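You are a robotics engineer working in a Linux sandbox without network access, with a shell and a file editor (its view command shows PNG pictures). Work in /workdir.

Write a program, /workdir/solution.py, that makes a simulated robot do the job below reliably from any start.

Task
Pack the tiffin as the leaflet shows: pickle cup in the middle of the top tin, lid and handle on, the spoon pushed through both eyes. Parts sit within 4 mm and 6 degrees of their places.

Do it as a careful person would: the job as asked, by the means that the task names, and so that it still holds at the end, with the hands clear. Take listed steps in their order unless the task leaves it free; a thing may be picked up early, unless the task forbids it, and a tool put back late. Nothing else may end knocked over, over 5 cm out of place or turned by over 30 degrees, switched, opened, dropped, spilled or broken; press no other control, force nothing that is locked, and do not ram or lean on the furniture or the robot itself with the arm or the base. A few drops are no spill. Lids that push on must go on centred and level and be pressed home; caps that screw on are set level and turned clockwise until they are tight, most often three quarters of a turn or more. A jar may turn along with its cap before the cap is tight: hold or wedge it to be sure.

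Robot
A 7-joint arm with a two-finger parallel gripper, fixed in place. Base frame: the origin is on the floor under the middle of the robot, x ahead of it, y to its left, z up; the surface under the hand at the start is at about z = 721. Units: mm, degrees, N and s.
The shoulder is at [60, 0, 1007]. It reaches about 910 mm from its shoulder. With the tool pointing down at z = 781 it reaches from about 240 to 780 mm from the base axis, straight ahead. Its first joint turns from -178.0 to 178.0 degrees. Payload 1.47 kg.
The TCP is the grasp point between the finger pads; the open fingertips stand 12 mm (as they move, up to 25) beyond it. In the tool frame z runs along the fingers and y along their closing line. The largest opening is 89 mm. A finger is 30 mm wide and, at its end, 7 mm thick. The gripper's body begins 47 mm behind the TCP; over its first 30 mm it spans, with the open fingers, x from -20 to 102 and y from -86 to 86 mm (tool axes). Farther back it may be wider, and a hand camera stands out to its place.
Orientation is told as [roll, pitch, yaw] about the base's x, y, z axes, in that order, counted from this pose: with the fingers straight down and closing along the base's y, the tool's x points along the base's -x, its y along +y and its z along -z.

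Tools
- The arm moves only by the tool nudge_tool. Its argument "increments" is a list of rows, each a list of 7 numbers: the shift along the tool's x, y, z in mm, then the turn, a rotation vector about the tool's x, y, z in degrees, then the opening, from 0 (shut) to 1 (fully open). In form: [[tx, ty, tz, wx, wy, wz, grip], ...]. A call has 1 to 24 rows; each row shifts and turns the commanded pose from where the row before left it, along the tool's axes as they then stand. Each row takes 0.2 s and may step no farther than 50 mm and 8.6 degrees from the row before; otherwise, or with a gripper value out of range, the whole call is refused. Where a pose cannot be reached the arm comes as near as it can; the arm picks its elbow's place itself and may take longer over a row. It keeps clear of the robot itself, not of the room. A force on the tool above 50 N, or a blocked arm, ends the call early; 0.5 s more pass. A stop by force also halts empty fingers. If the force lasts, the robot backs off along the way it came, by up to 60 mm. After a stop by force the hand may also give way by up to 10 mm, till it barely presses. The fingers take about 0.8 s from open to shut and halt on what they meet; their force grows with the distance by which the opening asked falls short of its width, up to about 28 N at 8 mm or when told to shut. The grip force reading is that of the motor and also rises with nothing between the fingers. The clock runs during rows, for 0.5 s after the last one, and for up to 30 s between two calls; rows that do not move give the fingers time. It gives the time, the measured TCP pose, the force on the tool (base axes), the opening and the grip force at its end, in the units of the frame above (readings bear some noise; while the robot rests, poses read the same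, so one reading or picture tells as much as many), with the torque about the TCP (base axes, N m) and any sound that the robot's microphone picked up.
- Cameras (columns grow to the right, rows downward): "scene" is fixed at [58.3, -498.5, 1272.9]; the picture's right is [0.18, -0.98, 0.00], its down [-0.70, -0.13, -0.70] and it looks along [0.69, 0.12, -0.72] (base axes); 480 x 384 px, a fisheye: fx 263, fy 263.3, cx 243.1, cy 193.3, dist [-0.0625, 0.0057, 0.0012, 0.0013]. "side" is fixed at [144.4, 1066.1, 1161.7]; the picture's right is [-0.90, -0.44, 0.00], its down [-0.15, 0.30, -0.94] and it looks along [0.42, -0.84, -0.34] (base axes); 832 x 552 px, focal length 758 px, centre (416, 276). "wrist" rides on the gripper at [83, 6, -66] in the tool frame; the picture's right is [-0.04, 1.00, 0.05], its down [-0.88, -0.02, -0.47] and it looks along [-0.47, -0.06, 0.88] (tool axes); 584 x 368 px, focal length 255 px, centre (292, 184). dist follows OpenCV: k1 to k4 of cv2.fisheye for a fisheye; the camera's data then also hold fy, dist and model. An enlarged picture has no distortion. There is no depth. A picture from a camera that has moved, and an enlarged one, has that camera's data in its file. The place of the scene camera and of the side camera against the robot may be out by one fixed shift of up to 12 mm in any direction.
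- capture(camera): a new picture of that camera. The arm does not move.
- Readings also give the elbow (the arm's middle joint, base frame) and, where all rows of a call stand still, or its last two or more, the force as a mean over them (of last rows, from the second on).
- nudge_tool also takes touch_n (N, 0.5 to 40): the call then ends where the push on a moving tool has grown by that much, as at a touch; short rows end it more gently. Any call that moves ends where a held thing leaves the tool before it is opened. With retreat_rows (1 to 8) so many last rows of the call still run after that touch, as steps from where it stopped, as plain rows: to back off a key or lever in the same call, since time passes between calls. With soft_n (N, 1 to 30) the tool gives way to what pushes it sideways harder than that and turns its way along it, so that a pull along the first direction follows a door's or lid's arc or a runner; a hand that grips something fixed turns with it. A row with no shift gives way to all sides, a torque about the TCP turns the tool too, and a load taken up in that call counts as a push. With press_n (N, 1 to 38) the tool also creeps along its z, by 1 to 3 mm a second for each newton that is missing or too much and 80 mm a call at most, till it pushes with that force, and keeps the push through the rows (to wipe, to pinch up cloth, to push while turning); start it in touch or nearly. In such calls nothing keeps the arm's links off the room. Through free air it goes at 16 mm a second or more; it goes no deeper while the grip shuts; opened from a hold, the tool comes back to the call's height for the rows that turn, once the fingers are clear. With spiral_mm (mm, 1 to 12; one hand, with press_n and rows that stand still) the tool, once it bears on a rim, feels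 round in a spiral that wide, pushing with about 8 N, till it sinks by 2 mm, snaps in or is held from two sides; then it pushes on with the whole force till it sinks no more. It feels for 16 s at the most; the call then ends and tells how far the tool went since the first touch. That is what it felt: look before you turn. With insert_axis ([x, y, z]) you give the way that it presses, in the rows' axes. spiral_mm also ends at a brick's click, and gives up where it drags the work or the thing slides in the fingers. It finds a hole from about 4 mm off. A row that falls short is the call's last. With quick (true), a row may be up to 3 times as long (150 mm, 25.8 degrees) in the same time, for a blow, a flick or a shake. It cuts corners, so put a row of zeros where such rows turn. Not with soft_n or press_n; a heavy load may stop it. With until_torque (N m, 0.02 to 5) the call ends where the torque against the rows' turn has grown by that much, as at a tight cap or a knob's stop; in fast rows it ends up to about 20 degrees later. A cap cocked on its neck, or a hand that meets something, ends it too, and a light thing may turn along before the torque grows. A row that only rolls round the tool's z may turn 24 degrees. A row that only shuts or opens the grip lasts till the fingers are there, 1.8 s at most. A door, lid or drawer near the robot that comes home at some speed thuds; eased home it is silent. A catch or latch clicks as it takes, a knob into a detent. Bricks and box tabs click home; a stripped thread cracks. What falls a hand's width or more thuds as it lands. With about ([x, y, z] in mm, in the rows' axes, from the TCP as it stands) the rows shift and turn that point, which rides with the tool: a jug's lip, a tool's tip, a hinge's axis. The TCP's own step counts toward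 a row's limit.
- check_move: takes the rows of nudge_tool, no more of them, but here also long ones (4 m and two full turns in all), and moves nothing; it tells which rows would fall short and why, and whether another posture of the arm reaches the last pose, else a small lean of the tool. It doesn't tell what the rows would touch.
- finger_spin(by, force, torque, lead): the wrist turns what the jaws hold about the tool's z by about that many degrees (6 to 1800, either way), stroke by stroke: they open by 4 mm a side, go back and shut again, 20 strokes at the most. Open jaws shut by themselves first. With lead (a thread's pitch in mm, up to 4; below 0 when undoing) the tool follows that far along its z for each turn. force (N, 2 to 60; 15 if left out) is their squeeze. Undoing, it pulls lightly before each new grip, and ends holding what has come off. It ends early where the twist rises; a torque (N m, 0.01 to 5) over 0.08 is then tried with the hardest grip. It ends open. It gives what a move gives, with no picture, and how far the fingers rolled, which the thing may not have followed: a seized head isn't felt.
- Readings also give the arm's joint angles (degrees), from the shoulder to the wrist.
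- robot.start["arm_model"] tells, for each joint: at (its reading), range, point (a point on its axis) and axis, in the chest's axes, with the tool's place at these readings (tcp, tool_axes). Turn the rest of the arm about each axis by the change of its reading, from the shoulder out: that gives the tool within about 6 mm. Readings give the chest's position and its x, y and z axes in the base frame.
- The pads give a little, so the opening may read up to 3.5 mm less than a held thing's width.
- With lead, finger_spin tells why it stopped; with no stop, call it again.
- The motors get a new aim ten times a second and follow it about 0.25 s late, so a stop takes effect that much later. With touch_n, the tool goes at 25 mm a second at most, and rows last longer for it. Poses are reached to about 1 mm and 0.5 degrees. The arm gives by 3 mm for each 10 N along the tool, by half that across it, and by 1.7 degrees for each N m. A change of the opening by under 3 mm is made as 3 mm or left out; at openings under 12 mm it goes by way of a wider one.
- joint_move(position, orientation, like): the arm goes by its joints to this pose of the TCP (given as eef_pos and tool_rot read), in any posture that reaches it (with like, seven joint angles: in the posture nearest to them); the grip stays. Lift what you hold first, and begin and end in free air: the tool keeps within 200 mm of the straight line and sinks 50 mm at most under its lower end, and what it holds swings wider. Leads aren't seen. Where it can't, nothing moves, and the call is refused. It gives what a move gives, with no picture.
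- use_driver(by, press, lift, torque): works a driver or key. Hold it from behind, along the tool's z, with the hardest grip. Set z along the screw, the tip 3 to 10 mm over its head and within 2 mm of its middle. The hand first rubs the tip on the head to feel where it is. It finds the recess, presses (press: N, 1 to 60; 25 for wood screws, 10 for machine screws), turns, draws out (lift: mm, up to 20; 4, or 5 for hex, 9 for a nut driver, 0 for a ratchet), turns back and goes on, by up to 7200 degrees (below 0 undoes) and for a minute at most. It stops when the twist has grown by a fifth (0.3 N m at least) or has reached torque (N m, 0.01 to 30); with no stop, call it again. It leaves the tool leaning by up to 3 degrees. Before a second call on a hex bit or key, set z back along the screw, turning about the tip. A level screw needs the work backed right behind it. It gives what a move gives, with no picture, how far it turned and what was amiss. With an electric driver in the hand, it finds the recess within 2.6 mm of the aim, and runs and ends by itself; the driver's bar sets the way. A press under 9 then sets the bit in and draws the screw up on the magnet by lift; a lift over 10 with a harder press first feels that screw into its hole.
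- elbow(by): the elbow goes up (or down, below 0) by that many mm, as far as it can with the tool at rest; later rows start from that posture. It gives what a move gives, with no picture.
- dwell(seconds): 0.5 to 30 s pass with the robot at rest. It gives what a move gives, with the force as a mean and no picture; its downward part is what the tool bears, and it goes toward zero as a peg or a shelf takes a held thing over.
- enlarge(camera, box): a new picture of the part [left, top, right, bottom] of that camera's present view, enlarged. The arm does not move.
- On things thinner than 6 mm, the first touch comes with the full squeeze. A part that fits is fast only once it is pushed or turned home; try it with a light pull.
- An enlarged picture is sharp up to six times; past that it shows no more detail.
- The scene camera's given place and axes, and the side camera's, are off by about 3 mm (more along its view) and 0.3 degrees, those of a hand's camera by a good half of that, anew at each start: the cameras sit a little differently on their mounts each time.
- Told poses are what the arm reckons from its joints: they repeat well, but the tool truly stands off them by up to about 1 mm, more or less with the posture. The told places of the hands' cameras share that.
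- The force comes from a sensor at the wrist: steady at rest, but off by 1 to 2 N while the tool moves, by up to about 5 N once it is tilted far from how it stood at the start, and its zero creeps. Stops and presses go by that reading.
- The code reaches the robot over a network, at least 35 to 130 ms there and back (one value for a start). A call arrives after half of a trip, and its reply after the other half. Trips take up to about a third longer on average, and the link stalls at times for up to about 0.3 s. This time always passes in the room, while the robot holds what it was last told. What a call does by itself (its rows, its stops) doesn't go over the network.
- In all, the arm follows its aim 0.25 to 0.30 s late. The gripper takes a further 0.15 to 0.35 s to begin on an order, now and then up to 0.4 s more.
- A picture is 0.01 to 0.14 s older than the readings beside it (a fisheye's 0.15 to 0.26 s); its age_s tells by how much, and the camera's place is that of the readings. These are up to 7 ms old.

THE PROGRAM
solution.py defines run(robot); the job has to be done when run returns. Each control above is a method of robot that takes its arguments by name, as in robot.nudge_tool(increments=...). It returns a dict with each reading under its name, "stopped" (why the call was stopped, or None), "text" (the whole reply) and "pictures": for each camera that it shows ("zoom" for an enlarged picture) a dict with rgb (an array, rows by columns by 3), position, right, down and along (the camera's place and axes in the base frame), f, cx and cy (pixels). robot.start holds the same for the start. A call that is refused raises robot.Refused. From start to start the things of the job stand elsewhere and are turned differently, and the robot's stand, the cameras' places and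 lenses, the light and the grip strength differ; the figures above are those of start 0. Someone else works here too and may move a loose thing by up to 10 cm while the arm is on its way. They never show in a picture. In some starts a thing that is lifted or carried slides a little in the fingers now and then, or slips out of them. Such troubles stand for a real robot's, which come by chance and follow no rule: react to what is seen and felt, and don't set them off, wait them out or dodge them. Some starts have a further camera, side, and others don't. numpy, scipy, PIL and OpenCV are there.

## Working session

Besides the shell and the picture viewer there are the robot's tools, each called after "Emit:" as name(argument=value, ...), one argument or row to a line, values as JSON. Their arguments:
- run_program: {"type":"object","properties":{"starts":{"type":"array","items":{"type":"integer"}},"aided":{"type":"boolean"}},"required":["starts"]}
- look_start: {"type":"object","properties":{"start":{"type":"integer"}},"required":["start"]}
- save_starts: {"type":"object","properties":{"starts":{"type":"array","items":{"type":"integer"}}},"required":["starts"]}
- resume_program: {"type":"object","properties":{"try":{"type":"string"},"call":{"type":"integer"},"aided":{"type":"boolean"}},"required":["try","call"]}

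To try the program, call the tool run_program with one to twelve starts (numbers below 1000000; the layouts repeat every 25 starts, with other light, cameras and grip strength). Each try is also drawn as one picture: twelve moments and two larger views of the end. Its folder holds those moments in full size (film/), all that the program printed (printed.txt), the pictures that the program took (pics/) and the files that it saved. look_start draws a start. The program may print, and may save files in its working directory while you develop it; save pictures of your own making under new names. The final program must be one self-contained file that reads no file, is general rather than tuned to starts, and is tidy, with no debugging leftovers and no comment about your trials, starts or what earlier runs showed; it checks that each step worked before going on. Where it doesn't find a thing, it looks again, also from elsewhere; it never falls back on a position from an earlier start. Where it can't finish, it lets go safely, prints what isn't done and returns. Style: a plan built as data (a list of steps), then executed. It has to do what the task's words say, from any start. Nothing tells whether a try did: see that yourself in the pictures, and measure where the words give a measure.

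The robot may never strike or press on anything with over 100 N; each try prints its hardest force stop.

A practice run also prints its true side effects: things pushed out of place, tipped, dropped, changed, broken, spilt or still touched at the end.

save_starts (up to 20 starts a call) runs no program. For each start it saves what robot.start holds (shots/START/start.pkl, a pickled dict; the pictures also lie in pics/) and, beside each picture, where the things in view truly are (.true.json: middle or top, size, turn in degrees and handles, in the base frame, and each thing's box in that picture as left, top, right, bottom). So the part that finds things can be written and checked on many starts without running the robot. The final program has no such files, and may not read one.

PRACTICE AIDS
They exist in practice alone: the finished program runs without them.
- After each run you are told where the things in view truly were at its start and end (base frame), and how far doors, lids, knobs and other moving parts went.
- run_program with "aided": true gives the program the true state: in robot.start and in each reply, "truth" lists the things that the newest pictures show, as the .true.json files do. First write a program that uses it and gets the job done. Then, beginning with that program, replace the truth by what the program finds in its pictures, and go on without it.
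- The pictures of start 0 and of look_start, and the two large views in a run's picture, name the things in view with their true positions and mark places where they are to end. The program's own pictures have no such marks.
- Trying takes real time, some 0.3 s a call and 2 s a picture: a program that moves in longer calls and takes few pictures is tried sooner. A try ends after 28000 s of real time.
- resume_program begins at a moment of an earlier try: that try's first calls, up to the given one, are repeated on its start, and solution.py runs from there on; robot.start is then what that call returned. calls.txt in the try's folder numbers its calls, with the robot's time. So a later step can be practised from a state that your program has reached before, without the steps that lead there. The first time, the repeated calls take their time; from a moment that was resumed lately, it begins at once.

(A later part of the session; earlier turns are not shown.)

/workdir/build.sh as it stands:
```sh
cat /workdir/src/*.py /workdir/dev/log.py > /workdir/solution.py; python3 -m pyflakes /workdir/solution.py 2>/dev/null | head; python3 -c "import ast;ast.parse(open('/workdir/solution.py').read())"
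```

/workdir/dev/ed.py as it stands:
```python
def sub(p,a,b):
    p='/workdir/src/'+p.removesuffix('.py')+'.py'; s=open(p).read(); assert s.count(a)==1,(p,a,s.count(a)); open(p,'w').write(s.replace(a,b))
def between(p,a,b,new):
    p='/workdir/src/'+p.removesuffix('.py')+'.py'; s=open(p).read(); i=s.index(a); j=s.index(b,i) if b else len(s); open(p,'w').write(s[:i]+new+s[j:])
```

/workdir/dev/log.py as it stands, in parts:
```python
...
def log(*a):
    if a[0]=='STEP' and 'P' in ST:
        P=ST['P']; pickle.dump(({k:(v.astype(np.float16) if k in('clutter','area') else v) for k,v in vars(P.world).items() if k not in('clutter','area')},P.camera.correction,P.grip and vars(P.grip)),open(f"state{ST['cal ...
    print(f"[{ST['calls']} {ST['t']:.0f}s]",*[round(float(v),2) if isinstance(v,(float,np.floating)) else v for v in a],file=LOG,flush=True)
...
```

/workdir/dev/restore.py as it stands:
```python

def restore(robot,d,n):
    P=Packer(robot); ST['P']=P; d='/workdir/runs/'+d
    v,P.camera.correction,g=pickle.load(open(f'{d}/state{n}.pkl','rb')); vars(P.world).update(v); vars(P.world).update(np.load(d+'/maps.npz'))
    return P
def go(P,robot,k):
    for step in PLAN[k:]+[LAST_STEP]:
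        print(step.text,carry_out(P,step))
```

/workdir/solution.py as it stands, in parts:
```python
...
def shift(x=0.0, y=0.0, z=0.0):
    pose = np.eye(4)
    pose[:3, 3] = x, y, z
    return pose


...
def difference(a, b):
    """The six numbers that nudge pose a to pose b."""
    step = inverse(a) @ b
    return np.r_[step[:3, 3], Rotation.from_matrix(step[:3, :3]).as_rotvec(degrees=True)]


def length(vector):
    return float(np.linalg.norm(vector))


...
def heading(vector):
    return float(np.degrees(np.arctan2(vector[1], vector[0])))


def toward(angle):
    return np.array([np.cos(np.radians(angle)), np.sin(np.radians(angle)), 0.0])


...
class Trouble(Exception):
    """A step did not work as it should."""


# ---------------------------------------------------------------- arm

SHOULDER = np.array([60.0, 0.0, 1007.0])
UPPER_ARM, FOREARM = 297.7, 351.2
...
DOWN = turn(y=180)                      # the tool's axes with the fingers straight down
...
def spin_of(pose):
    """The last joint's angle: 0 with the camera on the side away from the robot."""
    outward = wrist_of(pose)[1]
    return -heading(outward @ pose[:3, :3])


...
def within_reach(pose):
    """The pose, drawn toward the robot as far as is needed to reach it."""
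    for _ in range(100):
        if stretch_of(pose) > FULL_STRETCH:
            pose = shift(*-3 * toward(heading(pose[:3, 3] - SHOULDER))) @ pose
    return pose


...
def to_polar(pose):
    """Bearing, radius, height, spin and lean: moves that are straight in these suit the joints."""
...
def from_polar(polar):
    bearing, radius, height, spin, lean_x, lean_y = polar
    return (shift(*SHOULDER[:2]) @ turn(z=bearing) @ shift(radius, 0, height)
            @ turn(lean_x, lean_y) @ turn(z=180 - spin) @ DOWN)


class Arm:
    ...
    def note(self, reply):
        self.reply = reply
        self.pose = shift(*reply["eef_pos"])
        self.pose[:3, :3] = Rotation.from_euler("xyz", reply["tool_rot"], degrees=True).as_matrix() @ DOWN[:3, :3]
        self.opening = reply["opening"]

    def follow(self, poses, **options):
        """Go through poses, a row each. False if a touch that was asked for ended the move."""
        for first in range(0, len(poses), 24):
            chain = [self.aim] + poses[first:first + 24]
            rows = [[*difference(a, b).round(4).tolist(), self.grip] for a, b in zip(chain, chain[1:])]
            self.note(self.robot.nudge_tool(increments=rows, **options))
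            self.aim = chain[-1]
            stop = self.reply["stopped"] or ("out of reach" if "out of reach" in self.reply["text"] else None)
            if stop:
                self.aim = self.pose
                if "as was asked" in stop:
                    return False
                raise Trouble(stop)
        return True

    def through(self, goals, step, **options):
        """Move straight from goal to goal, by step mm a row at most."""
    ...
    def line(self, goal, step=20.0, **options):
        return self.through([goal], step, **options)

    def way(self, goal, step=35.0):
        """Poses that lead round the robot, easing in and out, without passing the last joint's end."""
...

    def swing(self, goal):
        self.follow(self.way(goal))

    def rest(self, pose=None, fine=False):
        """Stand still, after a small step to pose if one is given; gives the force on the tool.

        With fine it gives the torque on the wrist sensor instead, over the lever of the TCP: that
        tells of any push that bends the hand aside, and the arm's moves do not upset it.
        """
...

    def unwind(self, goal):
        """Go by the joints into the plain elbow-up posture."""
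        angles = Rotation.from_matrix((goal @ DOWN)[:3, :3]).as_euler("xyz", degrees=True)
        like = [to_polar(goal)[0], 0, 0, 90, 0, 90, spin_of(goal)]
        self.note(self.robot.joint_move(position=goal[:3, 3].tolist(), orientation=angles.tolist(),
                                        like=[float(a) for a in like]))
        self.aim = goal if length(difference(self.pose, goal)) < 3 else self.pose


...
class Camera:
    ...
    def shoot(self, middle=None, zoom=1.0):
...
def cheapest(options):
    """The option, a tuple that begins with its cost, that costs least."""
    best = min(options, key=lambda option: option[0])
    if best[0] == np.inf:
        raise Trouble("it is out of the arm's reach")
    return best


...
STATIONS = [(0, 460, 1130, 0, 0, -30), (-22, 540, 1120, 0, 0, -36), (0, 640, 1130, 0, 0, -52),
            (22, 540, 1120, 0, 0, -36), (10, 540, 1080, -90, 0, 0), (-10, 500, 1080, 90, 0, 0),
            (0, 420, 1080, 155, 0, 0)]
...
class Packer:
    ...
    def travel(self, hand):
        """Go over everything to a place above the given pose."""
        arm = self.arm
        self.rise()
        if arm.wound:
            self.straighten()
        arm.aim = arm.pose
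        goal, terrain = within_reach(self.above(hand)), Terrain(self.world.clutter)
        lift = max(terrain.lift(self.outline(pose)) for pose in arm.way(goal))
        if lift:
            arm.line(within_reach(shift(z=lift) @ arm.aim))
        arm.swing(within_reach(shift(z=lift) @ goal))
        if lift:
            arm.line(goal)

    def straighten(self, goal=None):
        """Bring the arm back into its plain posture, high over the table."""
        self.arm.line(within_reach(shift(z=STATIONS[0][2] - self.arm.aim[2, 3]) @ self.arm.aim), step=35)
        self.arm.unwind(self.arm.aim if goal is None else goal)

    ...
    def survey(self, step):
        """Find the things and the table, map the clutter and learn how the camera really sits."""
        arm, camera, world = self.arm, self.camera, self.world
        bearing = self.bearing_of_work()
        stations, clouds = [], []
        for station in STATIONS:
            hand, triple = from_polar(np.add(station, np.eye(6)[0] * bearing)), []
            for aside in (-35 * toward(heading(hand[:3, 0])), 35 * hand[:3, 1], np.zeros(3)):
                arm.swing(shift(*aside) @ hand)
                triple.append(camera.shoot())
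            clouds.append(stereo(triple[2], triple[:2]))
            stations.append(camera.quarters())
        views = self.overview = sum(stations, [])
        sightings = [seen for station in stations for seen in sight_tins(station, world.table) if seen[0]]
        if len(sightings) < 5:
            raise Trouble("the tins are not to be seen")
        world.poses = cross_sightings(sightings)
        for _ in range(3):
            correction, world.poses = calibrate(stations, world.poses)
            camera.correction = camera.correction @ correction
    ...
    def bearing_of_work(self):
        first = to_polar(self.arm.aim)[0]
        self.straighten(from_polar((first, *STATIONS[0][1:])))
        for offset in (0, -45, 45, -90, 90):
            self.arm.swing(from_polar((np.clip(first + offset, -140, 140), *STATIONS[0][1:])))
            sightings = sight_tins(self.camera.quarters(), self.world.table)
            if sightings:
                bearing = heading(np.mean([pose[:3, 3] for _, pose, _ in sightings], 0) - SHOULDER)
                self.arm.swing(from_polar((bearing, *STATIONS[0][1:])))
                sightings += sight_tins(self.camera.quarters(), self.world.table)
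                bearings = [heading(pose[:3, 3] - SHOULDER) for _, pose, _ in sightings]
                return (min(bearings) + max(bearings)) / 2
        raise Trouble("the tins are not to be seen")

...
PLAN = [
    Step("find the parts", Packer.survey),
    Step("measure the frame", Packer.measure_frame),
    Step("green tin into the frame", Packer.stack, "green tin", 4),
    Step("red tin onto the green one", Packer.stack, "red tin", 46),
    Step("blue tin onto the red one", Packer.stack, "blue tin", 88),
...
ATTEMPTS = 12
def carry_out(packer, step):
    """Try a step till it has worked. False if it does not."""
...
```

Emit:
run_program(
  starts=[300,301,302,303,304,305,306,307,308,309],
)

```text
start 300: the program ran to its end; ended at 1087 s after 837 calls; force stops 0; side effects: none; picture: runs/054_start300/film.png
truly, at the start (base frame, mm): tiffin frame middle [535.0, 332.0, 809.0], turned -90.0 degrees; green tiffin tin middle [496.0, 540.0, 745.0], turned -20.0 degrees; red tiffin tin middle [602.0, 172.0, 745.0], turned -21.0 degrees; blue tiffin tin middle [647.0, 468.0, 745.0], turned -45.0 degrees; pickle cup middle [684.0, 337.0, 734.0], turned 84.0 degrees; tiffin lid middle [383.0, 184.0, 735.0], turned 161.0 degrees; tiffin handle middle [431.0, 429.0, 750.0], turned -94.0 degrees; locking spoon middle [369.0, 407.0, 739.0], turned -92.0 degrees; spoon rest middle [369.0, 395.0, 730.0], turned -92.0 degrees
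truly, at the end (base frame, mm): tiffin frame middle [535.0, 332.0, 809.0], turned -90.0 degrees; green tiffin tin middle [535.0, 333.0, 749.0], turned 11.0 degrees; red tiffin tin middle [536.0, 333.0, 791.0], turned 69.0 degrees; blue tiffin tin middle [536.0, 333.0, 833.0], turned -63.0 degrees; pickle cup middle [535.0, 332.0, 834.0], turned 25.0 degrees; tiffin lid middle [536.0, 333.0, 865.0], turned -158.0 degrees; tiffin handle middle [536.0, 332.0, 907.0], turned -91.0 degrees; locking spoon middle [536.0, 312.0, 882.0], turned -90.0 degrees; spoon rest middle [369.0, 395.0, 730.0], turned -92.0 degrees; leaflet middle [829.0, 365.0, 854.0], turned -98.0 degrees
The tiffin is packed.

start 301: the program ran to its end; ended at 1118 s after 842 calls; force stops 0; side effects: none; picture: runs/054_start301/film.png
truly, at the start (base frame, mm): tiffin frame middle [523.0, 420.0, 817.0], turned 0.0 degrees; green tiffin tin middle [276.0, 646.0, 753.0], turned 50.0 degrees; red tiffin tin middle [501.0, 580.0, 753.0], turned -153.0 degrees; blue tiffin tin middle [527.0, 270.0, 753.0], turned -168.0 degrees; pickle cup middle [361.0, 530.0, 742.0], turned -166.0 degrees; tiffin lid middle [352.0, 252.0, 743.0], turned -40.0 degrees; tiffin handle middle [353.0, 398.0, 758.0], turned -96.0 degrees; locking spoon middle [263.0, 443.0, 747.0], turned -79.0 degrees; spoon rest middle [254.0, 439.0, 738.0], turned -72.0 degrees
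truly, at the end (base frame, mm): tiffin frame middle [523.0, 420.0, 817.0], turned 0.0 degrees; green tiffin tin middle [523.0, 420.0, 757.0], turned -11.0 degrees; red tiffin tin middle [522.0, 420.0, 799.0], turned -143.0 degrees; blue tiffin tin middle [523.0, 420.0, 841.0], turned -168.0 degrees; pickle cup middle [523.0, 421.0, 842.0], turned 145.0 degrees; tiffin lid middle [523.0, 421.0, 873.0], turned -60.0 degrees; tiffin handle middle [522.0, 420.0, 915.0], turned 179.0 degrees; locking spoon middle [502.0, 420.0, 890.0], turned 180.0 degrees; spoon rest middle [254.0, 439.0, 738.0], turned -72.0 degrees; stirring spoon middle [230.0, 743.0, 795.0], turned -102.0 degrees; leaflet middle [739.0, 517.0, 862.0], turned -76.0 degrees
The tiffin is packed.

start 302: the program ran to its end; ended at 1347 s after 996 calls; force stops 0; side effects: none; picture: runs/054_start302/film.png
truly, at the start (base frame, mm): tiffin frame middle [567.0, 363.0, 823.0], turned -81.0 degrees; green tiffin tin middle [554.0, 578.0, 759.0], turned -50.0 degrees; red tiffin tin middle [513.0, 184.0, 759.0], turned 129.0 degrees; blue tiffin tin middle [412.0, 506.0, 759.0], turned 82.0 degrees; pickle cup middle [601.0, 272.0, 748.0], turned 165.0 degrees; tiffin lid middle [330.0, 211.0, 748.0], turned -147.0 degrees; tiffin handle middle [433.0, 380.0, 764.0], turned 72.0 degrees; locking spoon middle [304.0, 402.0, 753.0], turned -87.0 degrees; spoon rest middle [317.0, 389.0, 744.0], turned -81.0 degrees; leaflet middle [769.0, 439.0, 867.0], turned -91.0 degrees
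truly, at the end (base frame, mm): tiffin frame middle [567.0, 363.0, 823.0], turned -81.0 degrees; green tiffin tin middle [567.0, 363.0, 763.0], turned -91.0 degrees; red tiffin tin middle [567.0, 363.0, 805.0], turned -154.0 degrees; blue tiffin tin middle [567.0, 364.0, 847.0], turned 89.0 degrees; pickle cup middle [567.0, 362.0, 848.0], turned -25.0 degrees; tiffin lid middle [567.0, 364.0, 878.0], turned -88.0 degrees; tiffin handle middle [568.0, 363.0, 921.0], turned 99.0 degrees; locking spoon middle [570.0, 343.0, 895.0], turned -81.0 degrees; leaflet middle [769.0, 439.0, 867.0], turned -91.0 degrees
handle over both posts, attempt 1: stopped in row 5: the held thing left the tool; the commanded pose is now the measured one
handle over both posts, attempt 2: found the toppled handle instead of the handle
The tiffin is packed.

start 303: the program ran to its end; ended at 1151 s after 843 calls; force stops 0; side effects: none; picture: runs/054_start303/film.png
truly, at the start (base frame, mm): tiffin frame middle [568.0, 43.0, 808.0], turned -170.0 degrees; green tiffin tin middle [306.0, 82.0, 744.0], turned 13.0 degrees; red tiffin tin middle [702.0, 70.0, 744.0], turned 35.0 degrees; blue tiffin tin middle [650.0, 234.0, 744.0], turned -91.0 degrees; pickle cup middle [409.0, 329.0, 733.0], turned -163.0 degrees; tiffin lid middle [294.0, 238.0, 733.0], turned 154.0 degrees; tiffin handle middle [462.0, 179.0, 749.0], turned 94.0 degrees; locking spoon middle [497.0, 284.0, 738.0], turned -179.0 degrees; spoon rest middle [486.0, 282.0, 729.0], turned 171.0 degrees; leaflet middle [497.0, -158.0, 853.0], turned 174.0 degrees
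truly, at the end (base frame, mm): tiffin frame middle [570.0, 42.0, 808.0], turned -170.0 degrees; green tiffin tin middle [570.0, 42.0, 748.0], turned 94.0 degrees; red tiffin tin middle [571.0, 42.0, 790.0], turned 35.0 degrees; blue tiffin tin middle [571.0, 41.0, 832.0], turned -111.0 degrees; pickle cup middle [572.0, 41.0, 833.0], turned 108.0 degrees; tiffin lid middle [571.0, 41.0, 863.0], turned 104.0 degrees; tiffin handle middle [571.0, 42.0, 906.0], turned 10.0 degrees; locking spoon middle [550.0, 38.0, 881.0], turned -170.0 degrees; leaflet middle [497.0, -158.0, 853.0], turned 174.0 degrees; spoon rest middle [486.0, 282.0, 729.0], turned 171.0 degrees
The tiffin is packed.

start 304: the program ran to its end; ended at 1250 s after 969 calls; force stops 0; side effects: none; picture: runs/054_start304/film.png
truly, at the start (base frame, mm): tiffin frame middle [552.0, 400.0, 813.0], turned -63.0 degrees; green tiffin tin middle [386.0, 635.0, 749.0], turned 135.0 degrees; red tiffin tin middle [458.0, 236.0, 749.0], turned 161.0 degrees; blue tiffin tin middle [530.0, 604.0, 749.0], turned -172.0 degrees; pickle cup middle [461.0, 375.0, 738.0], turned 99.0 degrees; tiffin lid middle [294.0, 291.0, 738.0], turned 62.0 degrees; tiffin handle middle [382.0, 427.0, 754.0], turned -90.0 degrees; locking spoon middle [311.0, 474.0, 730.0], turned -77.0 degrees; spoon rest middle [306.0, 466.0, 734.0], turned -113.0 degrees
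truly, at the end (base frame, mm): tiffin frame middle [552.0, 401.0, 813.0], turned -63.0 degrees; green tiffin tin middle [552.0, 402.0, 753.0], turned -138.0 degrees; red tiffin tin middle [552.0, 400.0, 795.0], turned -136.0 degrees; blue tiffin tin middle [551.0, 401.0, 837.0], turned 174.0 degrees; pickle cup middle [553.0, 401.0, 838.0], turned -33.0 degrees; tiffin lid middle [551.0, 401.0, 868.0], turned 111.0 degrees; tiffin handle middle [552.0, 400.0, 911.0], turned -63.0 degrees; locking spoon middle [561.0, 383.0, 885.0], turned -62.0 degrees; leaflet middle [781.0, 415.0, 857.0], turned -89.0 degrees
blue tin onto the red one, attempt 1: the blue tin has slid in the fingers
spoon off its rest, attempt 1: the fingers do not get down beside the spoon
The tiffin is packed.

start 305: the program ran to its end; ended at 1127 s after 867 calls; force stops 0; side effects: none; picture: runs/054_start305/film.png
truly, at the start (base frame, mm): tiffin frame middle [481.0, 353.0, 808.0], turned -105.0 degrees; green tiffin tin middle [567.0, 168.0, 744.0], turned -15.0 degrees; red tiffin tin middle [591.0, 505.0, 744.0], turned -21.0 degrees; blue tiffin tin middle [443.0, 559.0, 744.0], turned 137.0 degrees; pickle cup middle [287.0, 569.0, 733.0], turned -36.0 degrees; tiffin lid middle [402.0, 156.0, 733.0], turned -7.0 degrees; tiffin handle middle [375.0, 306.0, 749.0], turned -102.0 degrees; locking spoon middle [287.0, 340.0, 734.0], turned -90.0 degrees; spoon rest middle [275.0, 326.0, 729.0], turned -113.0 degrees
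truly, at the end (base frame, mm): tiffin frame middle [481.0, 353.0, 808.0], turned -104.0 degrees; green tiffin tin middle [482.0, 354.0, 748.0], turned 103.0 degrees; red tiffin tin middle [481.0, 353.0, 790.0], turned -56.0 degrees; blue tiffin tin middle [481.0, 354.0, 832.0], turned 152.0 degrees; pickle cup middle [480.0, 353.0, 833.0], turned -1.0 degrees; tiffin lid middle [481.0, 354.0, 863.0], turned 28.0 degrees; tiffin handle middle [481.0, 351.0, 906.0], turned 76.0 degrees; locking spoon middle [475.0, 334.0, 881.0], turned -104.0 degrees; spoon rest middle [275.0, 326.0, 729.0], turned -113.0 degrees; leaflet middle [753.0, 416.0, 853.0], turned -91.0 degrees
The tiffin is packed.

start 306: the program ran to its end; ended at 1269 s after 952 calls; force stops 0; side effects: none; picture: runs/054_start306/film.png
truly, at the start (base frame, mm): tiffin frame middle [484.0, 457.0, 805.0], turned -124.0 degrees; green tiffin tin middle [567.0, 285.0, 741.0], turned 98.0 degrees; red tiffin tin middle [315.0, 620.0, 741.0], turned -137.0 degrees; blue tiffin tin middle [510.0, 579.0, 741.0], turned -78.0 degrees; pickle cup middle [232.0, 522.0, 730.0], turned 62.0 degrees; tiffin lid middle [328.0, 272.0, 730.0], turned 113.0 degrees; tiffin handle middle [363.0, 443.0, 746.0], turned 93.0 degrees; locking spoon middle [290.0, 428.0, 735.0], turned -83.0 degrees; stirring spoon middle [282.0, 757.0, 783.0], turned -65.0 degrees; spoon rest middle [305.0, 426.0, 726.0], turned -88.0 degrees; stirring spoon middle [263.0, 797.0, 783.0], turned -65.0 degrees; carrier handle middle [239.0, 845.0, 794.0], turned 25.0 degrees; spoon block middle [259.0, 804.0, 735.0], turned -65.0 degrees
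truly, at the end (base frame, mm): tiffin frame middle [484.0, 457.0, 805.0], turned -124.0 degrees; green tiffin tin middle [485.0, 457.0, 745.0], turned 123.0 degrees; red tiffin tin middle [485.0, 458.0, 787.0], turned -151.0 degrees; blue tiffin tin middle [485.0, 457.0, 829.0], turned -122.0 degrees; pickle cup middle [485.0, 457.0, 830.0], turned 97.0 degrees; tiffin lid middle [485.0, 457.0, 860.0], turned 110.0 degrees; tiffin handle middle [484.0, 457.0, 903.0], turned 56.0 degrees; locking spoon middle [474.0, 439.0, 878.0], turned -124.0 degrees; spoon rest middle [305.0, 426.0, 726.0], turned -87.0 degrees; leaflet middle [755.0, 436.0, 850.0], turned -87.0 degrees
spoon through both eyes, attempt 1: stopped in row 7: the held thing left the tool; the commanded pose is now the measured one
The tiffin is packed.

start 307: the program ran to its end; ended at 1183 s after 892 calls; force stops 0; side effects: none; picture: runs/054_start307/film.png
truly, at the start (base frame, mm): tiffin frame middle [444.0, 219.0, 807.0], turned -72.0 degrees; green tiffin tin middle [563.0, 589.0, 743.0], turned 163.0 degrees; red tiffin tin middle [391.0, 570.0, 743.0], turned 11.0 degrees; blue tiffin tin middle [554.0, 309.0, 743.0], turned -13.0 degrees; pickle cup middle [597.0, 448.0, 732.0], turned -174.0 degrees; tiffin lid middle [320.0, 221.0, 732.0], turned -84.0 degrees; tiffin handle middle [417.0, 416.0, 748.0], turned -65.0 degrees; locking spoon middle [319.0, 396.0, 725.0], turned -102.0 degrees
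truly, at the end (base frame, mm): tiffin frame middle [444.0, 219.0, 807.0], turned -72.0 degrees; green tiffin tin middle [444.0, 220.0, 747.0], turned -68.0 degrees; red tiffin tin middle [443.0, 219.0, 789.0], turned 50.0 degrees; blue tiffin tin middle [442.0, 220.0, 831.0], turned 45.0 degrees; pickle cup middle [443.0, 221.0, 832.0], turned -137.0 degrees; tiffin lid middle [442.0, 220.0, 862.0], turned -157.0 degrees; tiffin handle middle [443.0, 220.0, 905.0], turned -72.0 degrees; locking spoon middle [450.0, 200.0, 880.0], turned -72.0 degrees
spoon off its rest, attempt 1: the fingers do not get down beside the spoon
The tiffin is packed.

start 308: the program ran to its end; ended at 68 s after 80 calls; force stops 0; side effects: none; picture: runs/054_start308/film.png
truly, at the start (base frame, mm): tiffin frame middle [635.0, 313.0, 813.0], turned -178.0 degrees; green tiffin tin middle [656.0, 129.0, 749.0], turned -155.0 degrees; red tiffin tin middle [438.0, 523.0, 749.0], turned -97.0 degrees; blue tiffin tin middle [583.0, 476.0, 749.0], turned 2.0 degrees; pickle cup middle [547.0, 380.0, 738.0], turned 17.0 degrees; tiffin lid middle [404.0, 167.0, 739.0], turned 118.0 degrees; tiffin handle middle [537.0, 163.0, 754.0], turned 62.0 degrees; locking spoon middle [374.0, 332.0, 743.0], turned -110.0 degrees; spoon rest middle [371.0, 322.0, 734.0], turned -80.0 degrees
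truly, at the end (base frame, mm): tiffin frame middle [635.0, 313.0, 813.0], turned -178.0 degrees; green tiffin tin middle [656.0, 129.0, 749.0], turned -155.0 degrees; red tiffin tin middle [438.0, 523.0, 749.0], turned -97.0 degrees; blue tiffin tin middle [583.0, 476.0, 749.0], turned 2.0 degrees; pickle cup middle [547.0, 380.0, 738.0], turned 17.0 degrees; tiffin lid middle [404.0, 167.0, 739.0], turned 118.0 degrees; tiffin handle middle [537.0, 163.0, 754.0], turned 62.0 degrees; locking spoon middle [374.0, 332.0, 743.0], turned -110.0 degrees; spoon rest middle [371.0, 322.0, 734.0], turned -80.0 degrees; stirring spoon middle [439.0, 629.0, 791.0], turned -85.0 degrees; stirring spoon middle [435.0, 673.0, 791.0], turned -85.0 degrees
find the parts, attempt 1: out of reach
find the parts, attempt 2: out of reach
find the parts, attempt 3: out of reach
find the parts, attempt 4: out of reach
find the parts, attempt 5: out of reach
find the parts, attempt 6: out of reach
find the parts, attempt 7: out of reach
find the parts, attempt 8: out of reach
find the parts, attempt 9: out of reach
find the parts, attempt 10: out of reach
find the parts, attempt 11: out of reach
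find the parts, attempt 12: out of reach
Not done: find the parts; measure the frame; green tin into the frame; red tin onto the green one; blue tin onto the red one; pickle cup into the middle of the blue tin; lid on, pressed home; handle over both posts; spoon off its rest; spoon through both eyes; spoon pushed home

start 309: the program ran to its end; ended at 1238 s after 941 calls; force stops 0; side effects: none; picture: runs/054_start309/film.png
truly, at the start (base frame, mm): tiffin frame middle [487.0, 51.0, 816.0], turned -129.0 degrees; green tiffin tin middle [705.0, 277.0, 752.0], turned 148.0 degrees; red tiffin tin middle [717.0, 54.0, 752.0], turned -85.0 degrees; blue tiffin tin middle [334.0, 45.0, 752.0], turned 71.0 degrees; pickle cup middle [361.0, 334.0, 741.0], turned 90.0 degrees; tiffin lid middle [338.0, 220.0, 741.0], turned 7.0 degrees; tiffin handle middle [529.0, 162.0, 757.0], turned 180.0 degrees; locking spoon middle [508.0, 267.0, 734.0], turned -165.0 degrees; spoon rest middle [504.0, 260.0, 737.0], turned -128.0 degrees; leaflet middle [545.0, -144.0, 860.0], turned -178.0 degrees
truly, at the end (base frame, mm): tiffin frame middle [487.0, 51.0, 816.0], turned -129.0 degrees; green tiffin tin middle [488.0, 52.0, 756.0], turned 149.0 degrees; red tiffin tin middle [487.0, 52.0, 798.0], turned -55.0 degrees; blue tiffin tin middle [487.0, 51.0, 840.0], turned -29.0 degrees; pickle cup middle [487.0, 51.0, 841.0], turned 70.0 degrees; tiffin lid middle [487.0, 51.0, 871.0], turned -3.0 degrees; tiffin handle middle [488.0, 51.0, 914.0], turned -128.0 degrees; locking spoon middle [499.0, 67.0, 889.0], turned 51.0 degrees; spoon rest middle [504.0, 262.0, 737.0], turned -126.0 degrees; stirring spoon middle [810.0, 285.0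, 794.0], turned -168.0 degrees; stirring spoon middle [853.0, 295.0, 794.0], turned -168.0 degrees; leaflet middle [545.0, -144.0, 860.0], turned -178.0 degrees; green pot lid middle [832.0, 139.0, 741.0], turned -61.0 degrees; carrier handle middle [905.0, 307.0, 805.0], turned -78.0 degrees; spoon block middle [860.0, 297.0, 746.0], turned -168.0 degrees; white pot lid middle [838.0, 43.0, 741.0], turned -50.0 degrees
spoon off its rest, attempt 1: the fingers did not close on the spoon
spoon off its rest, attempt 2: the fingers do not get down beside the spoon
The tiffin is packed.
```

```bash
cd /workdir && awk '{printf "%s:%s ", $1, substr($4,1,3)}' runs/054_start308/calls.txt | cut -c1-700; echo; cat > dev/r13.py <<'E'
def _run(robot):
    P=Packer(robot); ST['P']=P
    log('start',robot.start['joint angles'],robot.start['eef_pos'],robot.start['tool_rot'],robot.start.get('text','')[:700])
    global ATTEMPTS; ATTEMPTS=2
    print(carry_out(P,PLAN[0]))
E
cat src/*.py dev/log.py dev/restore.py dev/r13.py > solution.py; grep -h REACH runs/049_start232/log.txt | cut -c1-700
```

```text
1:cap 2:nud 3:nud 4:joi 5:nud 6:enl 7:enl 8:enl 9:enl 10:nud 11:enl 12:enl 13:enl 14:enl 15:nud 16:cap 17:nud 18:cap 19:nud 20:cap 21:enl 22:enl 23:enl 24:enl 25:nud 26:cap 27:nud 28:cap 29:nud 30:cap 31:enl 32:enl 33:enl 34:enl 35:nud 36:cap 37:nud 38:cap 39:nud 40:cap 41:enl 42:enl 43:enl 44:enl 45:nud 46:cap 47:nud 48:cap 49:nud 50:cap 51:enl 52:enl 53:enl 54:enl 55:nud 56:cap 57:nud 58:nud 59:nud 60:nud 61:nud 62:nud 63:nud 64:nud 65:nud 66:nud 67:nud 68:nud 69:nud 70:nud 71:nud 72:nud 73:nud 74:nud 75:nud 76:nud 77:nud 78:nud 79:nud 80:nud 

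[78 69s] REACH time: 69.1 | eef_pos: [363.5, 333.7, 1079.9] | tool_rot: [-0.1, 0.0, 70.6] | contact_force: [0.3, 0.3, 0.0] | moment: [-0.05, 0.04, 0.0] | opening: 88.7 | grasp_force: 0.1 | joint angles: [122.4, 54.1, -115.1, 100.2, 48.9, 103.5, 118.2] | elbow: [-20.1, 215.0, 1197.2] | out of reach, approached as far as the arm can: row 1 (row 1: the arm would meet the robot's body; short by 23.0 mm and 0.0 degrees) | joints allow a turn about the tool's z of: [0.0, 0.0] | chest position: [0.0, 0.1, 1007.0] | chest axes: [[1.0, 0.0, 0.0], [0.0, 1.0, 0.0], [0.0, 0.0, 1.0]] [122.4, 54.1, -115.1, 100.2, 48.9, 103.5, 118.2]
```

```bash
cd /workdir/dev && cat > e1.py <<'E'
from ed import *
sub('f_skills','''                triple.append(camera.shoot())
''','''                triple.append(camera.shoot())
                log('    joints', arm.reply['joint angles'], arm.reply['elbow'])
''')
E
python3 e1.py; cd ..; cat src/*.py dev/log.py dev/restore.py dev/r13.py > solution.py; grep -h "joints" runs/053*/log.txt | sed 's/.*joints \[//; s/\].*//' | awk -F, '{j=$3<0?-$3:$3; b=int(j/10)*10; c[b]++} END{for(k in c) print k, c[k]}' | sort -n | tr '\n' ';'; grep -h UNWIND runs/053*/log.txt runs/049*/log.txt | grep -v "^\[[0-9] " | cut -c1-80 | head -20
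```

```text
0 67;10 78;20 51;30 24;40 9;50 7;60 1;70 1;[672 882s]   UNWIND [21.8, 2.6, 51.2, 112.6, -3.3, 37.6, 2.5]
[193 252s]   UNWIND [-0.6, 5.4, 58.5, 110.5, -7.9, 38.9, 5.4]
[86 104s]   UNWIND [108.8, 76.3, -129.9, 103.5, 63.2, 123.5, 102.2]
[259 348s]   UNWIND [-15.0, 35.8, 68.1, 96.7, -35.3, 71.6, -57.0]
[588 788s]   UNWIND [3.8, 34.8, 51.3, 81.7, -16.4, 65.3, -37.4]
[79 70s]   UNWIND [122.4, 54.1, -115.1, 100.2, 48.9, 103.5, 118.2]
[856 1136s]   UNWIND [96.4, 16.3, -66.0, 104.8, 13.0, 64.4, 25.2]
[276 372s]   UNWIND [-36.2, -1.5, 53.1, 113.1, 2.4, 40.0, -1.7]
[519 723s]   UNWIND [-49.8, 21.8, 58.7, 103.0, -20.5, 66.4, 18.2]
[745 1018s]   UNWIND [-5.1, 23.7, 55.5, 94.3, -20.9, 73.2, -65.7]
```

Emit:
run_program(
  starts=[308],
  aided=true,
)

```text
start 308: the program ran to its end; ended at 44 s after 59 calls; force stops 0; side effects: none; picture: runs/055_start308/film.png
truly, at the start (base frame, mm): tiffin frame middle [635.0, 313.0, 813.0], turned -178.0 degrees; green tiffin tin middle [656.0, 129.0, 749.0], turned -155.0 degrees; red tiffin tin middle [438.0, 523.0, 749.0], turned -97.0 degrees; blue tiffin tin middle [583.0, 476.0, 749.0], turned 2.0 degrees; pickle cup middle [547.0, 380.0, 738.0], turned 17.0 degrees; tiffin lid middle [404.0, 167.0, 739.0], turned 118.0 degrees; tiffin handle middle [537.0, 163.0, 754.0], turned 62.0 degrees; locking spoon middle [374.0, 332.0, 743.0], turned -110.0 degrees; spoon rest middle [371.0, 322.0, 734.0], turned -80.0 degrees
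truly, at the end (base frame, mm): tiffin frame middle [635.0, 313.0, 813.0], turned -178.0 degrees; green tiffin tin middle [656.0, 129.0, 749.0], turned -155.0 degrees; red tiffin tin middle [438.0, 523.0, 749.0], turned -97.0 degrees; blue tiffin tin middle [583.0, 476.0, 749.0], turned 2.0 degrees; pickle cup middle [547.0, 380.0, 738.0], turned 17.0 degrees; tiffin lid middle [404.0, 167.0, 739.0], turned 118.0 degrees; tiffin handle middle [537.0, 163.0, 754.0], turned 62.0 degrees; locking spoon middle [374.0, 332.0, 743.0], turned -110.0 degrees; spoon rest middle [371.0, 322.0, 734.0], turned -80.0 degrees; stirring spoon middle [439.0, 629.0, 791.0], turned -85.0 degrees; stirring spoon middle [435.0, 673.0, 791.0], turned -85.0 degrees; carrier handle middle [429.0, 726.0, 802.0], turned 5.0 degrees; green pot lid middle [588.0, 624.0, 739.0], turned 37.0 degrees; spoon block middle [433.0, 680.0, 743.0], turned -85.0 degrees
find the parts, attempt 1: out of reach
find the parts, attempt 2: out of reach
False
```

```bash
cd /workdir && grep -E "joints|UNWIND|REACH|TROUB|\] start" runs/055_start308/log.txt | sed 's/time:.*joint angles//; s/| joints allow.*//' | cut -c1-330 | head -30
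```

```text
[1 0s] start [69.3, -28.7, 0.6, 131.7, 0.4, 77.0, -110.3] [173.2, 312.9, 1041.1] [0.1, 0.1, 0.0] time: 0.0
[2 1s]   UNWIND [69.3, -28.7, 0.6, 131.7, 0.4, 77.0, -110.3]
[16 12s]     joints [78.2, -40.8, -32.1, 130.0, -32.7, 58.7, 24.8] [55.0, -160.0, 1257.9]
[18 14s]     joints [79.7, -35.3, -39.4, 124.7, -30.9, 55.6, 18.3] [69.0, -139.9, 1270.2]
[20 15s]     joints [81.1, -34.0, -36.5, 125.2, -31.1, 55.6, 22.8] [71.1, -131.9, 1273.0]
[26 19s]     joints [69.1, -32.0, -47.3, 124.6, -39.7, 46.3, 27.7] [51.0, -129.9, 1274.1]
[28 20s]     joints [74.0, -26.9, -57.3, 118.6, -34.9, 43.3, 19.9] [72.9, -114.9, 1281.0]
[30 21s]     joints [75.2, -25.2, -54.9, 118.8, -35.5, 43.4, 24.3] [77.0, -104.9, 1285.1]
[36 26s]     joints [93.4, -11.3, -59.4, 120.6, -30.3, 14.6, 22.7] [106.9, -28.2, 1300.0]
[38 27s]     joints [131.0, -5.1, -100.3, 114.3, -6.3, 12.9, 0.8] [122.1, 7.0, 1297.9]
[40 28s]     joints [136.3, -3.1, -103.0, 114.6, -10.1, 12.9, 7.7] [115.0, 18.0, 1298.9]
[46 33s]     joints [168.0, 37.9, -127.9, 123.8, 48.3, 51.1, -33.1] [-82.8, 73.1, 1258.1]
[48 34s]     joints [157.3, 30.8, -120.3, 117.3, 46.9, 49.3, -35.3] [-39.8, 90.9, 1272.1]
[50 35s]     joints [161.9, 31.7, -120.3, 118.1, 45.0, 47.8, -30.2] [-50.9, 84.1, 1270.2]
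[56 41s]     joints [165.6, -28.8, -106.4, 81.1, -27.4, 90.1, -75.8] [221.9, 10.0, 1257.1]
[57 42s] REACH : [174.9, -47.4, -91.8, 69.9, -48.8, 102.0, -64.2] | elbow: [280.1, 33.1, 1203.9] | out of reach, approached as far as the arm can: row 2 (row 2: joint 1 at its end (1 is at the shoulder); short by 7.0 mm and 0.0 degrees) 
[57 42s] TROUBLE out of reach 
[58 43s]   UNWIND [174.9, -47.3, -91.8, 69.9, -48.8, 102.0, -64.2]
[59 44s] REACH : [175.0, -47.2, -91.8, 69.6, -48.8, 102.2, -64.3] | elbow: [280.1, 34.0, 1205.1] | out of reach, approached as far as the arm can: row 1 (row 1: joint 1 at its end (1 is at the shoulder); short by 23.0 mm and 0.0 degrees) 
[59 44s] TROUBLE out of reach 
```

```bash
cd /workdir && cat > dev/r14.py <<'E'
def _run(robot):
    P=Packer(robot); ST['P']=P; arm=P.arm
    J=lambda t: print(t,np.round(arm.reply['joint angles']).astype(int),round(arm.reply['elbow'][2]),round(arm.reply['time']))
    def up():
        a=arm.pose; arm.note(robot.elbow(by=100)); J(f'   elbow {length(difference(a,arm.pose)):.1f}')
    first = to_polar(arm.aim)[0]
    P.straighten(from_polar((first, *STATIONS[0][1:]))); J('unwound'); up(); print(arm.reply['text'][-420:-130])
    for st in STATIONS:
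        hand=from_polar(np.add(st, np.eye(6)[0]*35))
        for aside in (-35 * toward(heading(hand[:3, 0])), 35 * hand[:3, 1], np.zeros(3)):
            arm.swing(shift(*aside) @ hand)
        J('station'); up()
E
cat src/*.py dev/log.py dev/restore.py dev/r14.py > solution.py
```

```text
(no output)
```

Emit:
resume_program(
  try="055_start308",
  call=1,
  aided=true,
)

```text
start 308: the program ran to its end; ended at 53 s after 33 calls; force stops 0; side effects: none; picture: runs/056_start308/film.png
truly, at the start (base frame, mm): tiffin frame middle [635.0, 313.0, 813.0], turned -178.0 degrees; green tiffin tin middle [656.0, 129.0, 749.0], turned -155.0 degrees; red tiffin tin middle [438.0, 523.0, 749.0], turned -97.0 degrees; blue tiffin tin middle [583.0, 476.0, 749.0], turned 2.0 degrees; pickle cup middle [547.0, 380.0, 738.0], turned 17.0 degrees; tiffin lid middle [404.0, 167.0, 739.0], turned 118.0 degrees; tiffin handle middle [537.0, 163.0, 754.0], turned 62.0 degrees; locking spoon middle [374.0, 332.0, 743.0], turned -110.0 degrees; spoon rest middle [371.0, 322.0, 734.0], turned -80.0 degrees
truly, at the end (base frame, mm): tiffin frame middle [635.0, 313.0, 813.0], turned -178.0 degrees; green tiffin tin middle [656.0, 129.0, 749.0], turned -155.0 degrees; red tiffin tin middle [438.0, 523.0, 749.0], turned -97.0 degrees; blue tiffin tin middle [583.0, 476.0, 749.0], turned 2.0 degrees; pickle cup middle [547.0, 380.0, 738.0], turned 17.0 degrees; tiffin lid middle [404.0, 167.0, 739.0], turned 118.0 degrees; tiffin handle middle [537.0, 163.0, 754.0], turned 62.0 degrees; locking spoon middle [374.0, 332.0, 743.0], turned -110.0 degrees; spoon rest middle [371.0, 322.0, 734.0], turned -80.0 degrees
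unwound [103 -29 -26 126 -20  52  14] 1286 5
   elbow 0.6 [ 90 -27 -16 126 -11  50   9] 1291 6
time: 5.8
eef_pos: [216.1, 432.6, 1129.9]
tool_rot: [-0.1, 30.0, -110.1]
contact_force: [-0.5, 0.1, 1.5]
moment: [-0.13, -0.03, -0.04]
opening: 89.0
grasp_force: 0.0
joint angles: [89.5, -26.9, -15.6, 126.4, -11.4, 50.0, 8.7]
elbow: [73.1, -87.9, 1291.1]
out of reach, approached as far
station [ 69 -29 -27 126 -21  52  15] 1285 11
   elbow 0.3 [ 57 -27 -18 126 -13  50  10] 1290 12
station [ 46 -15 -30 120 -14  38  10] 1302 17
   elbow 0.2 [ 46 -16 -30 120 -14  38  10] 1302 17
station [ 58   1 -23 115   1  13  -1] 1299 22
   elbow 0.0 [ 58   1 -23 115   1  13  -1] 1299 23
station [ 74 -14 -15 121  -7  37   5] 1304 28
   elbow 0.2 [ 74 -14 -15 121  -7  37   5] 1304 29
station [ 68  14 -28  83   7  85 -94] 1280 35
   elbow 0.3 [ 68  14 -28  82   7  85 -94] 1280 36
station [ 75   7 -54  93   6  82  86] 1294 46
   elbow 0.5 [ 75   7 -53  93   6  82  86] 1294 47
station [ 86 -17 -44 110 -12  82 165] 1299 52
   elbow 0.2 [ 61 -12 -23 110  -5  81 160] 1304 53
```

```bash
cd /workdir && cat > dev/r14.py <<'E'
def _run(robot):
    P=Packer(robot); ST['P']=P; arm=P.arm
    J=lambda t: print(t,np.round(arm.reply['joint angles']).astype(int),round(arm.reply['time']))
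    first = to_polar(arm.aim)[0]
    P.straighten(from_polar((first, *STATIONS[0][1:]))); J('unwound')
    q=arm.reply['joint angles']; goal=arm.aim
    angles = Rotation.from_matrix((goal @ DOWN)[:3, :3]).as_euler("xyz", degrees=True)
    arm.note(robot.joint_move(position=goal[:3,3].tolist(),orientation=angles.tolist(),like=[float(first),q[1],0,q[3],0,q[5],0])); J('again')
    for st in STATIONS:
        hand=from_polar(np.add(st, np.eye(6)[0]*35))
        for aside in (-35 * toward(heading(hand[:3, 0])), 35 * hand[:3, 1], np.zeros(3)):
            arm.swing(shift(*aside) @ hand)
        J('station')
E
cat src/*.py dev/log.py dev/restore.py dev/r14.py > solution.py
```

```text
(no output)
```

Emit:
resume_program(
  try="055_start308",
  call=1,
  aided=true,
)

```text
start 308: the program ran to its end; ended at 47 s after 26 calls; force stops 0; side effects: none; picture: runs/057_start308/film.png
truly, at the start (base frame, mm): tiffin frame middle [635.0, 313.0, 813.0], turned -178.0 degrees; green tiffin tin middle [656.0, 129.0, 749.0], turned -155.0 degrees; red tiffin tin middle [438.0, 523.0, 749.0], turned -97.0 degrees; blue tiffin tin middle [583.0, 476.0, 749.0], turned 2.0 degrees; pickle cup middle [547.0, 380.0, 738.0], turned 17.0 degrees; tiffin lid middle [404.0, 167.0, 739.0], turned 118.0 degrees; tiffin handle middle [537.0, 163.0, 754.0], turned 62.0 degrees; locking spoon middle [374.0, 332.0, 743.0], turned -110.0 degrees; spoon rest middle [371.0, 322.0, 734.0], turned -80.0 degrees
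truly, at the end (base frame, mm): tiffin frame middle [635.0, 313.0, 813.0], turned -178.0 degrees; green tiffin tin middle [656.0, 129.0, 749.0], turned -155.0 degrees; red tiffin tin middle [438.0, 523.0, 749.0], turned -97.0 degrees; blue tiffin tin middle [583.0, 476.0, 749.0], turned 2.0 degrees; pickle cup middle [547.0, 380.0, 738.0], turned 17.0 degrees; tiffin lid middle [404.0, 167.0, 739.0], turned 118.0 degrees; tiffin handle middle [537.0, 163.0, 754.0], turned 62.0 degrees; locking spoon middle [374.0, 332.0, 743.0], turned -110.0 degrees; spoon rest middle [371.0, 322.0, 734.0], turned -80.0 degrees
unwound [102 -29 -26 126 -20  52  15] 5
again [ 68 -26   1 127   1  49  -1] 6
station [ 48 -26 -11 126  -8  50   6] 11
station [ 39 -15 -23 121 -10  37   7] 16
station [ 51   1 -16 115   0  13   0] 21
station [ 64 -13  -7 121  -3  36   2] 26
station [ 61  13 -19  83   4  85 -93] 32
station [ 63   6 -41  93   4  83  87] 42
station [ 72 -14 -32 111  -8  81 161] 47
```

```bash
cd /workdir/dev && cat > e1.py <<'E'
from ed import *
F='f_skills'
between('b_arm','    def unwind','        self.aim = goal if length','''    def unwind(self, goal):
        """Go by the joints into the plain elbow-up posture: roughly first, which tells how the joints must bend."""
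        angles = Rotation.from_matrix((goal @ DOWN)[:3, :3]).as_euler("xyz", degrees=True).tolist()
        like = np.array([to_polar(goal)[0], 0, 0, 90, 0, 90, spin_of(goal)])
        for _ in range(2):
            self.note(self.robot.joint_move(position=goal[:3, 3].tolist(), orientation=angles, like=like.tolist()))
            like[1::2] = self.reply["joint angles"][1::2]
''')
sub(F,"        arm.swing(within_reach(shift(z=lift) @ goal))","        self.swing(within_reach(shift(z=lift) @ goal))")
sub(F,"                arm.swing(shift(*aside) @ hand)","                self.swing(shift(*aside) @ hand)")
sub(F,"self.arm.swing(from_polar((np.clip","self.swing(from_polar((np.clip")
sub(F,"self.arm.swing(from_polar((bearing,","self.swing(from_polar((bearing,")
sub(F,'''    def straighten(self, goal=None):''','''    def swing(self, goal):
        """Move round the robot, and put the arm's posture right if that has twisted it."""
        self.arm.follow(self.arm.way(goal))
        if self.arm.wound:
            self.straighten()
            self.arm.line(goal)

    def straighten(self, goal=None):''')
sub('b_arm','''    def swing(self, goal):
        self.follow(self.way(goal))

''','')
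sub(F,'''        self.arm.line(within_reach(shift(z=STATIONS[0][2] - self.arm.aim[2, 3]) @ self.arm.aim), step=35)
        self.arm.unwind(self.arm.aim if goal is None else goal)''','''        high = within_reach(shift(z=STATIONS[0][2] - self.arm.aim[2, 3]) @ self.arm.aim)
        with suppress(OutOfReach):
            self.arm.line(high, step=35)
        self.arm.unwind(high if goal is None else goal)''')
sub('a_geo','''    """A step did not work as it should."""
''','''    """A step did not work as it should."""


class OutOfReach(Trouble):
    """The arm cannot take a pose."""
''')
between('b_arm','            stop = self.reply["stopped"]','        return True\n\n    def through','''            stop = self.reply["stopped"]
            if stop or "out of reach" in self.reply["text"]:
                self.aim = self.pose
                if not stop:
                    raise OutOfReach("the arm falls short of its aim")
                if "as was asked" not in stop:
                    raise Trouble(stop)
                return False
''')
sub(F,'''raise Trouble("it is out of the arm's reach")''','''raise OutOfReach("it is out of the arm's reach")''')
E
python3 e1.py; cd ..; grep -n "arm.swing" src/*.py; cat src/*.py dev/log.py dev/restore.py dev/r13.py > solution.py
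```

```text
(no output)
```

Emit:
resume_program(
  try="055_start308",
  call=57,
  aided=true,
)

```text
start 308: the program ran to its end; ended at 107 s after 86 calls; force stops 0; side effects: none; picture: runs/058_start308/film.png
truly, at the start (base frame, mm): tiffin frame middle [635.0, 313.0, 813.0], turned -178.0 degrees; green tiffin tin middle [656.0, 129.0, 749.0], turned -155.0 degrees; red tiffin tin middle [438.0, 523.0, 749.0], turned -97.0 degrees; blue tiffin tin middle [583.0, 476.0, 749.0], turned 2.0 degrees; pickle cup middle [547.0, 380.0, 738.0], turned 17.0 degrees; tiffin lid middle [404.0, 167.0, 739.0], turned 118.0 degrees; tiffin handle middle [537.0, 163.0, 754.0], turned 62.0 degrees; locking spoon middle [374.0, 332.0, 743.0], turned -110.0 degrees; spoon rest middle [371.0, 322.0, 734.0], turned -80.0 degrees
truly, at the end (base frame, mm): tiffin frame middle [635.0, 313.0, 813.0], turned -178.0 degrees; green tiffin tin middle [656.0, 129.0, 749.0], turned -155.0 degrees; red tiffin tin middle [438.0, 523.0, 749.0], turned -97.0 degrees; blue tiffin tin middle [583.0, 476.0, 749.0], turned 2.0 degrees; pickle cup middle [547.0, 380.0, 738.0], turned 17.0 degrees; tiffin lid middle [404.0, 167.0, 739.0], turned 118.0 degrees; tiffin handle middle [537.0, 163.0, 754.0], turned 62.0 degrees; locking spoon middle [374.0, 332.0, 743.0], turned -110.0 degrees; spoon rest middle [371.0, 322.0, 734.0], turned -80.0 degrees
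True
```

```bash
cd /workdir && grep -E "joints|UNWIND|REACH|TROUB" runs/058_start308/log.txt | awk '/joints/{printf "%s", $6; next} {print ""; print substr($0,1,90)}'; echo; grep found runs/058_start308/log.txt | sed 's/  */ /g' | cut -c1-90
```

```text
the
[2 44s]   UNWIND [174.9, -47.3, -91.8, 69.9, -48.8, 102.0, -64.2]
|-0.7,-4.9,-0.8,-9.0,-13.8,-9.9,0.4,-2.4,-1.3,4.6,1.4,5.2,-3.3,-1.5,-1.3,-15.4,-16.4,-16.9,-8.8,-6.4,-8.7,
[86 105s] found blue tin [582.97 475.72 726.68] err [-0. -0.3 1.7] -0.0 tilt 0
[86 105s] found green tin [656.08 128.56 726.68] err [ 0.1 -0.4 1.7] -0.0 tilt 0
[86 105s] found red tin [438.93 523.5 726.68] err [0.9 0.5 1.7] 0.0 tilt 0
[86 105s] found lid [404.17 166.77 726.46] err [ 0.2 -0.2 1. ] -0.0 tilt 0
[86 105s] found frame [634.99 312.97 726.72] err [-0. -0. 1.7] -0.5 tilt 0
[86 105s] found cup [546.91 380.35 726.27] err [-0.1 0.4 1.3] -0.0 tilt 0
[86 105s] found handle [537.4 162.61 726.52] err [ 0.4 -0.4 1.5] 0.3 tilt 0
[86 105s] found spoon [362.19 299.29 746.92] err [-0. -0.3 1.3] -0.2 tilt 0
```

```bash
cd /workdir && sh build.sh; grep -h "found blue" runs/04[5-9]*/log.txt runs/053*/log.txt | sed 's/.*err \[//; s/\].*//' | awk '{print $3}' | sort -n | tr '\n' ' '
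```

```text
-1.1 -1.1 -0.9 -0.7 -0.7 -0.7 -0.6 -0.5 -0.5 -0.5 -0.5 -0.5 -0.5 -0.4 -0.3 -0.2 -0.1 -0.1 -0. -0. -0. 0. 0. 0. 0.1 0.1 0.2 0.2 0.2 0.2 0.2 0.3 0.3 0.4 0.5 0.5 0.6 0.6 0.9 0.9 1.1 
```

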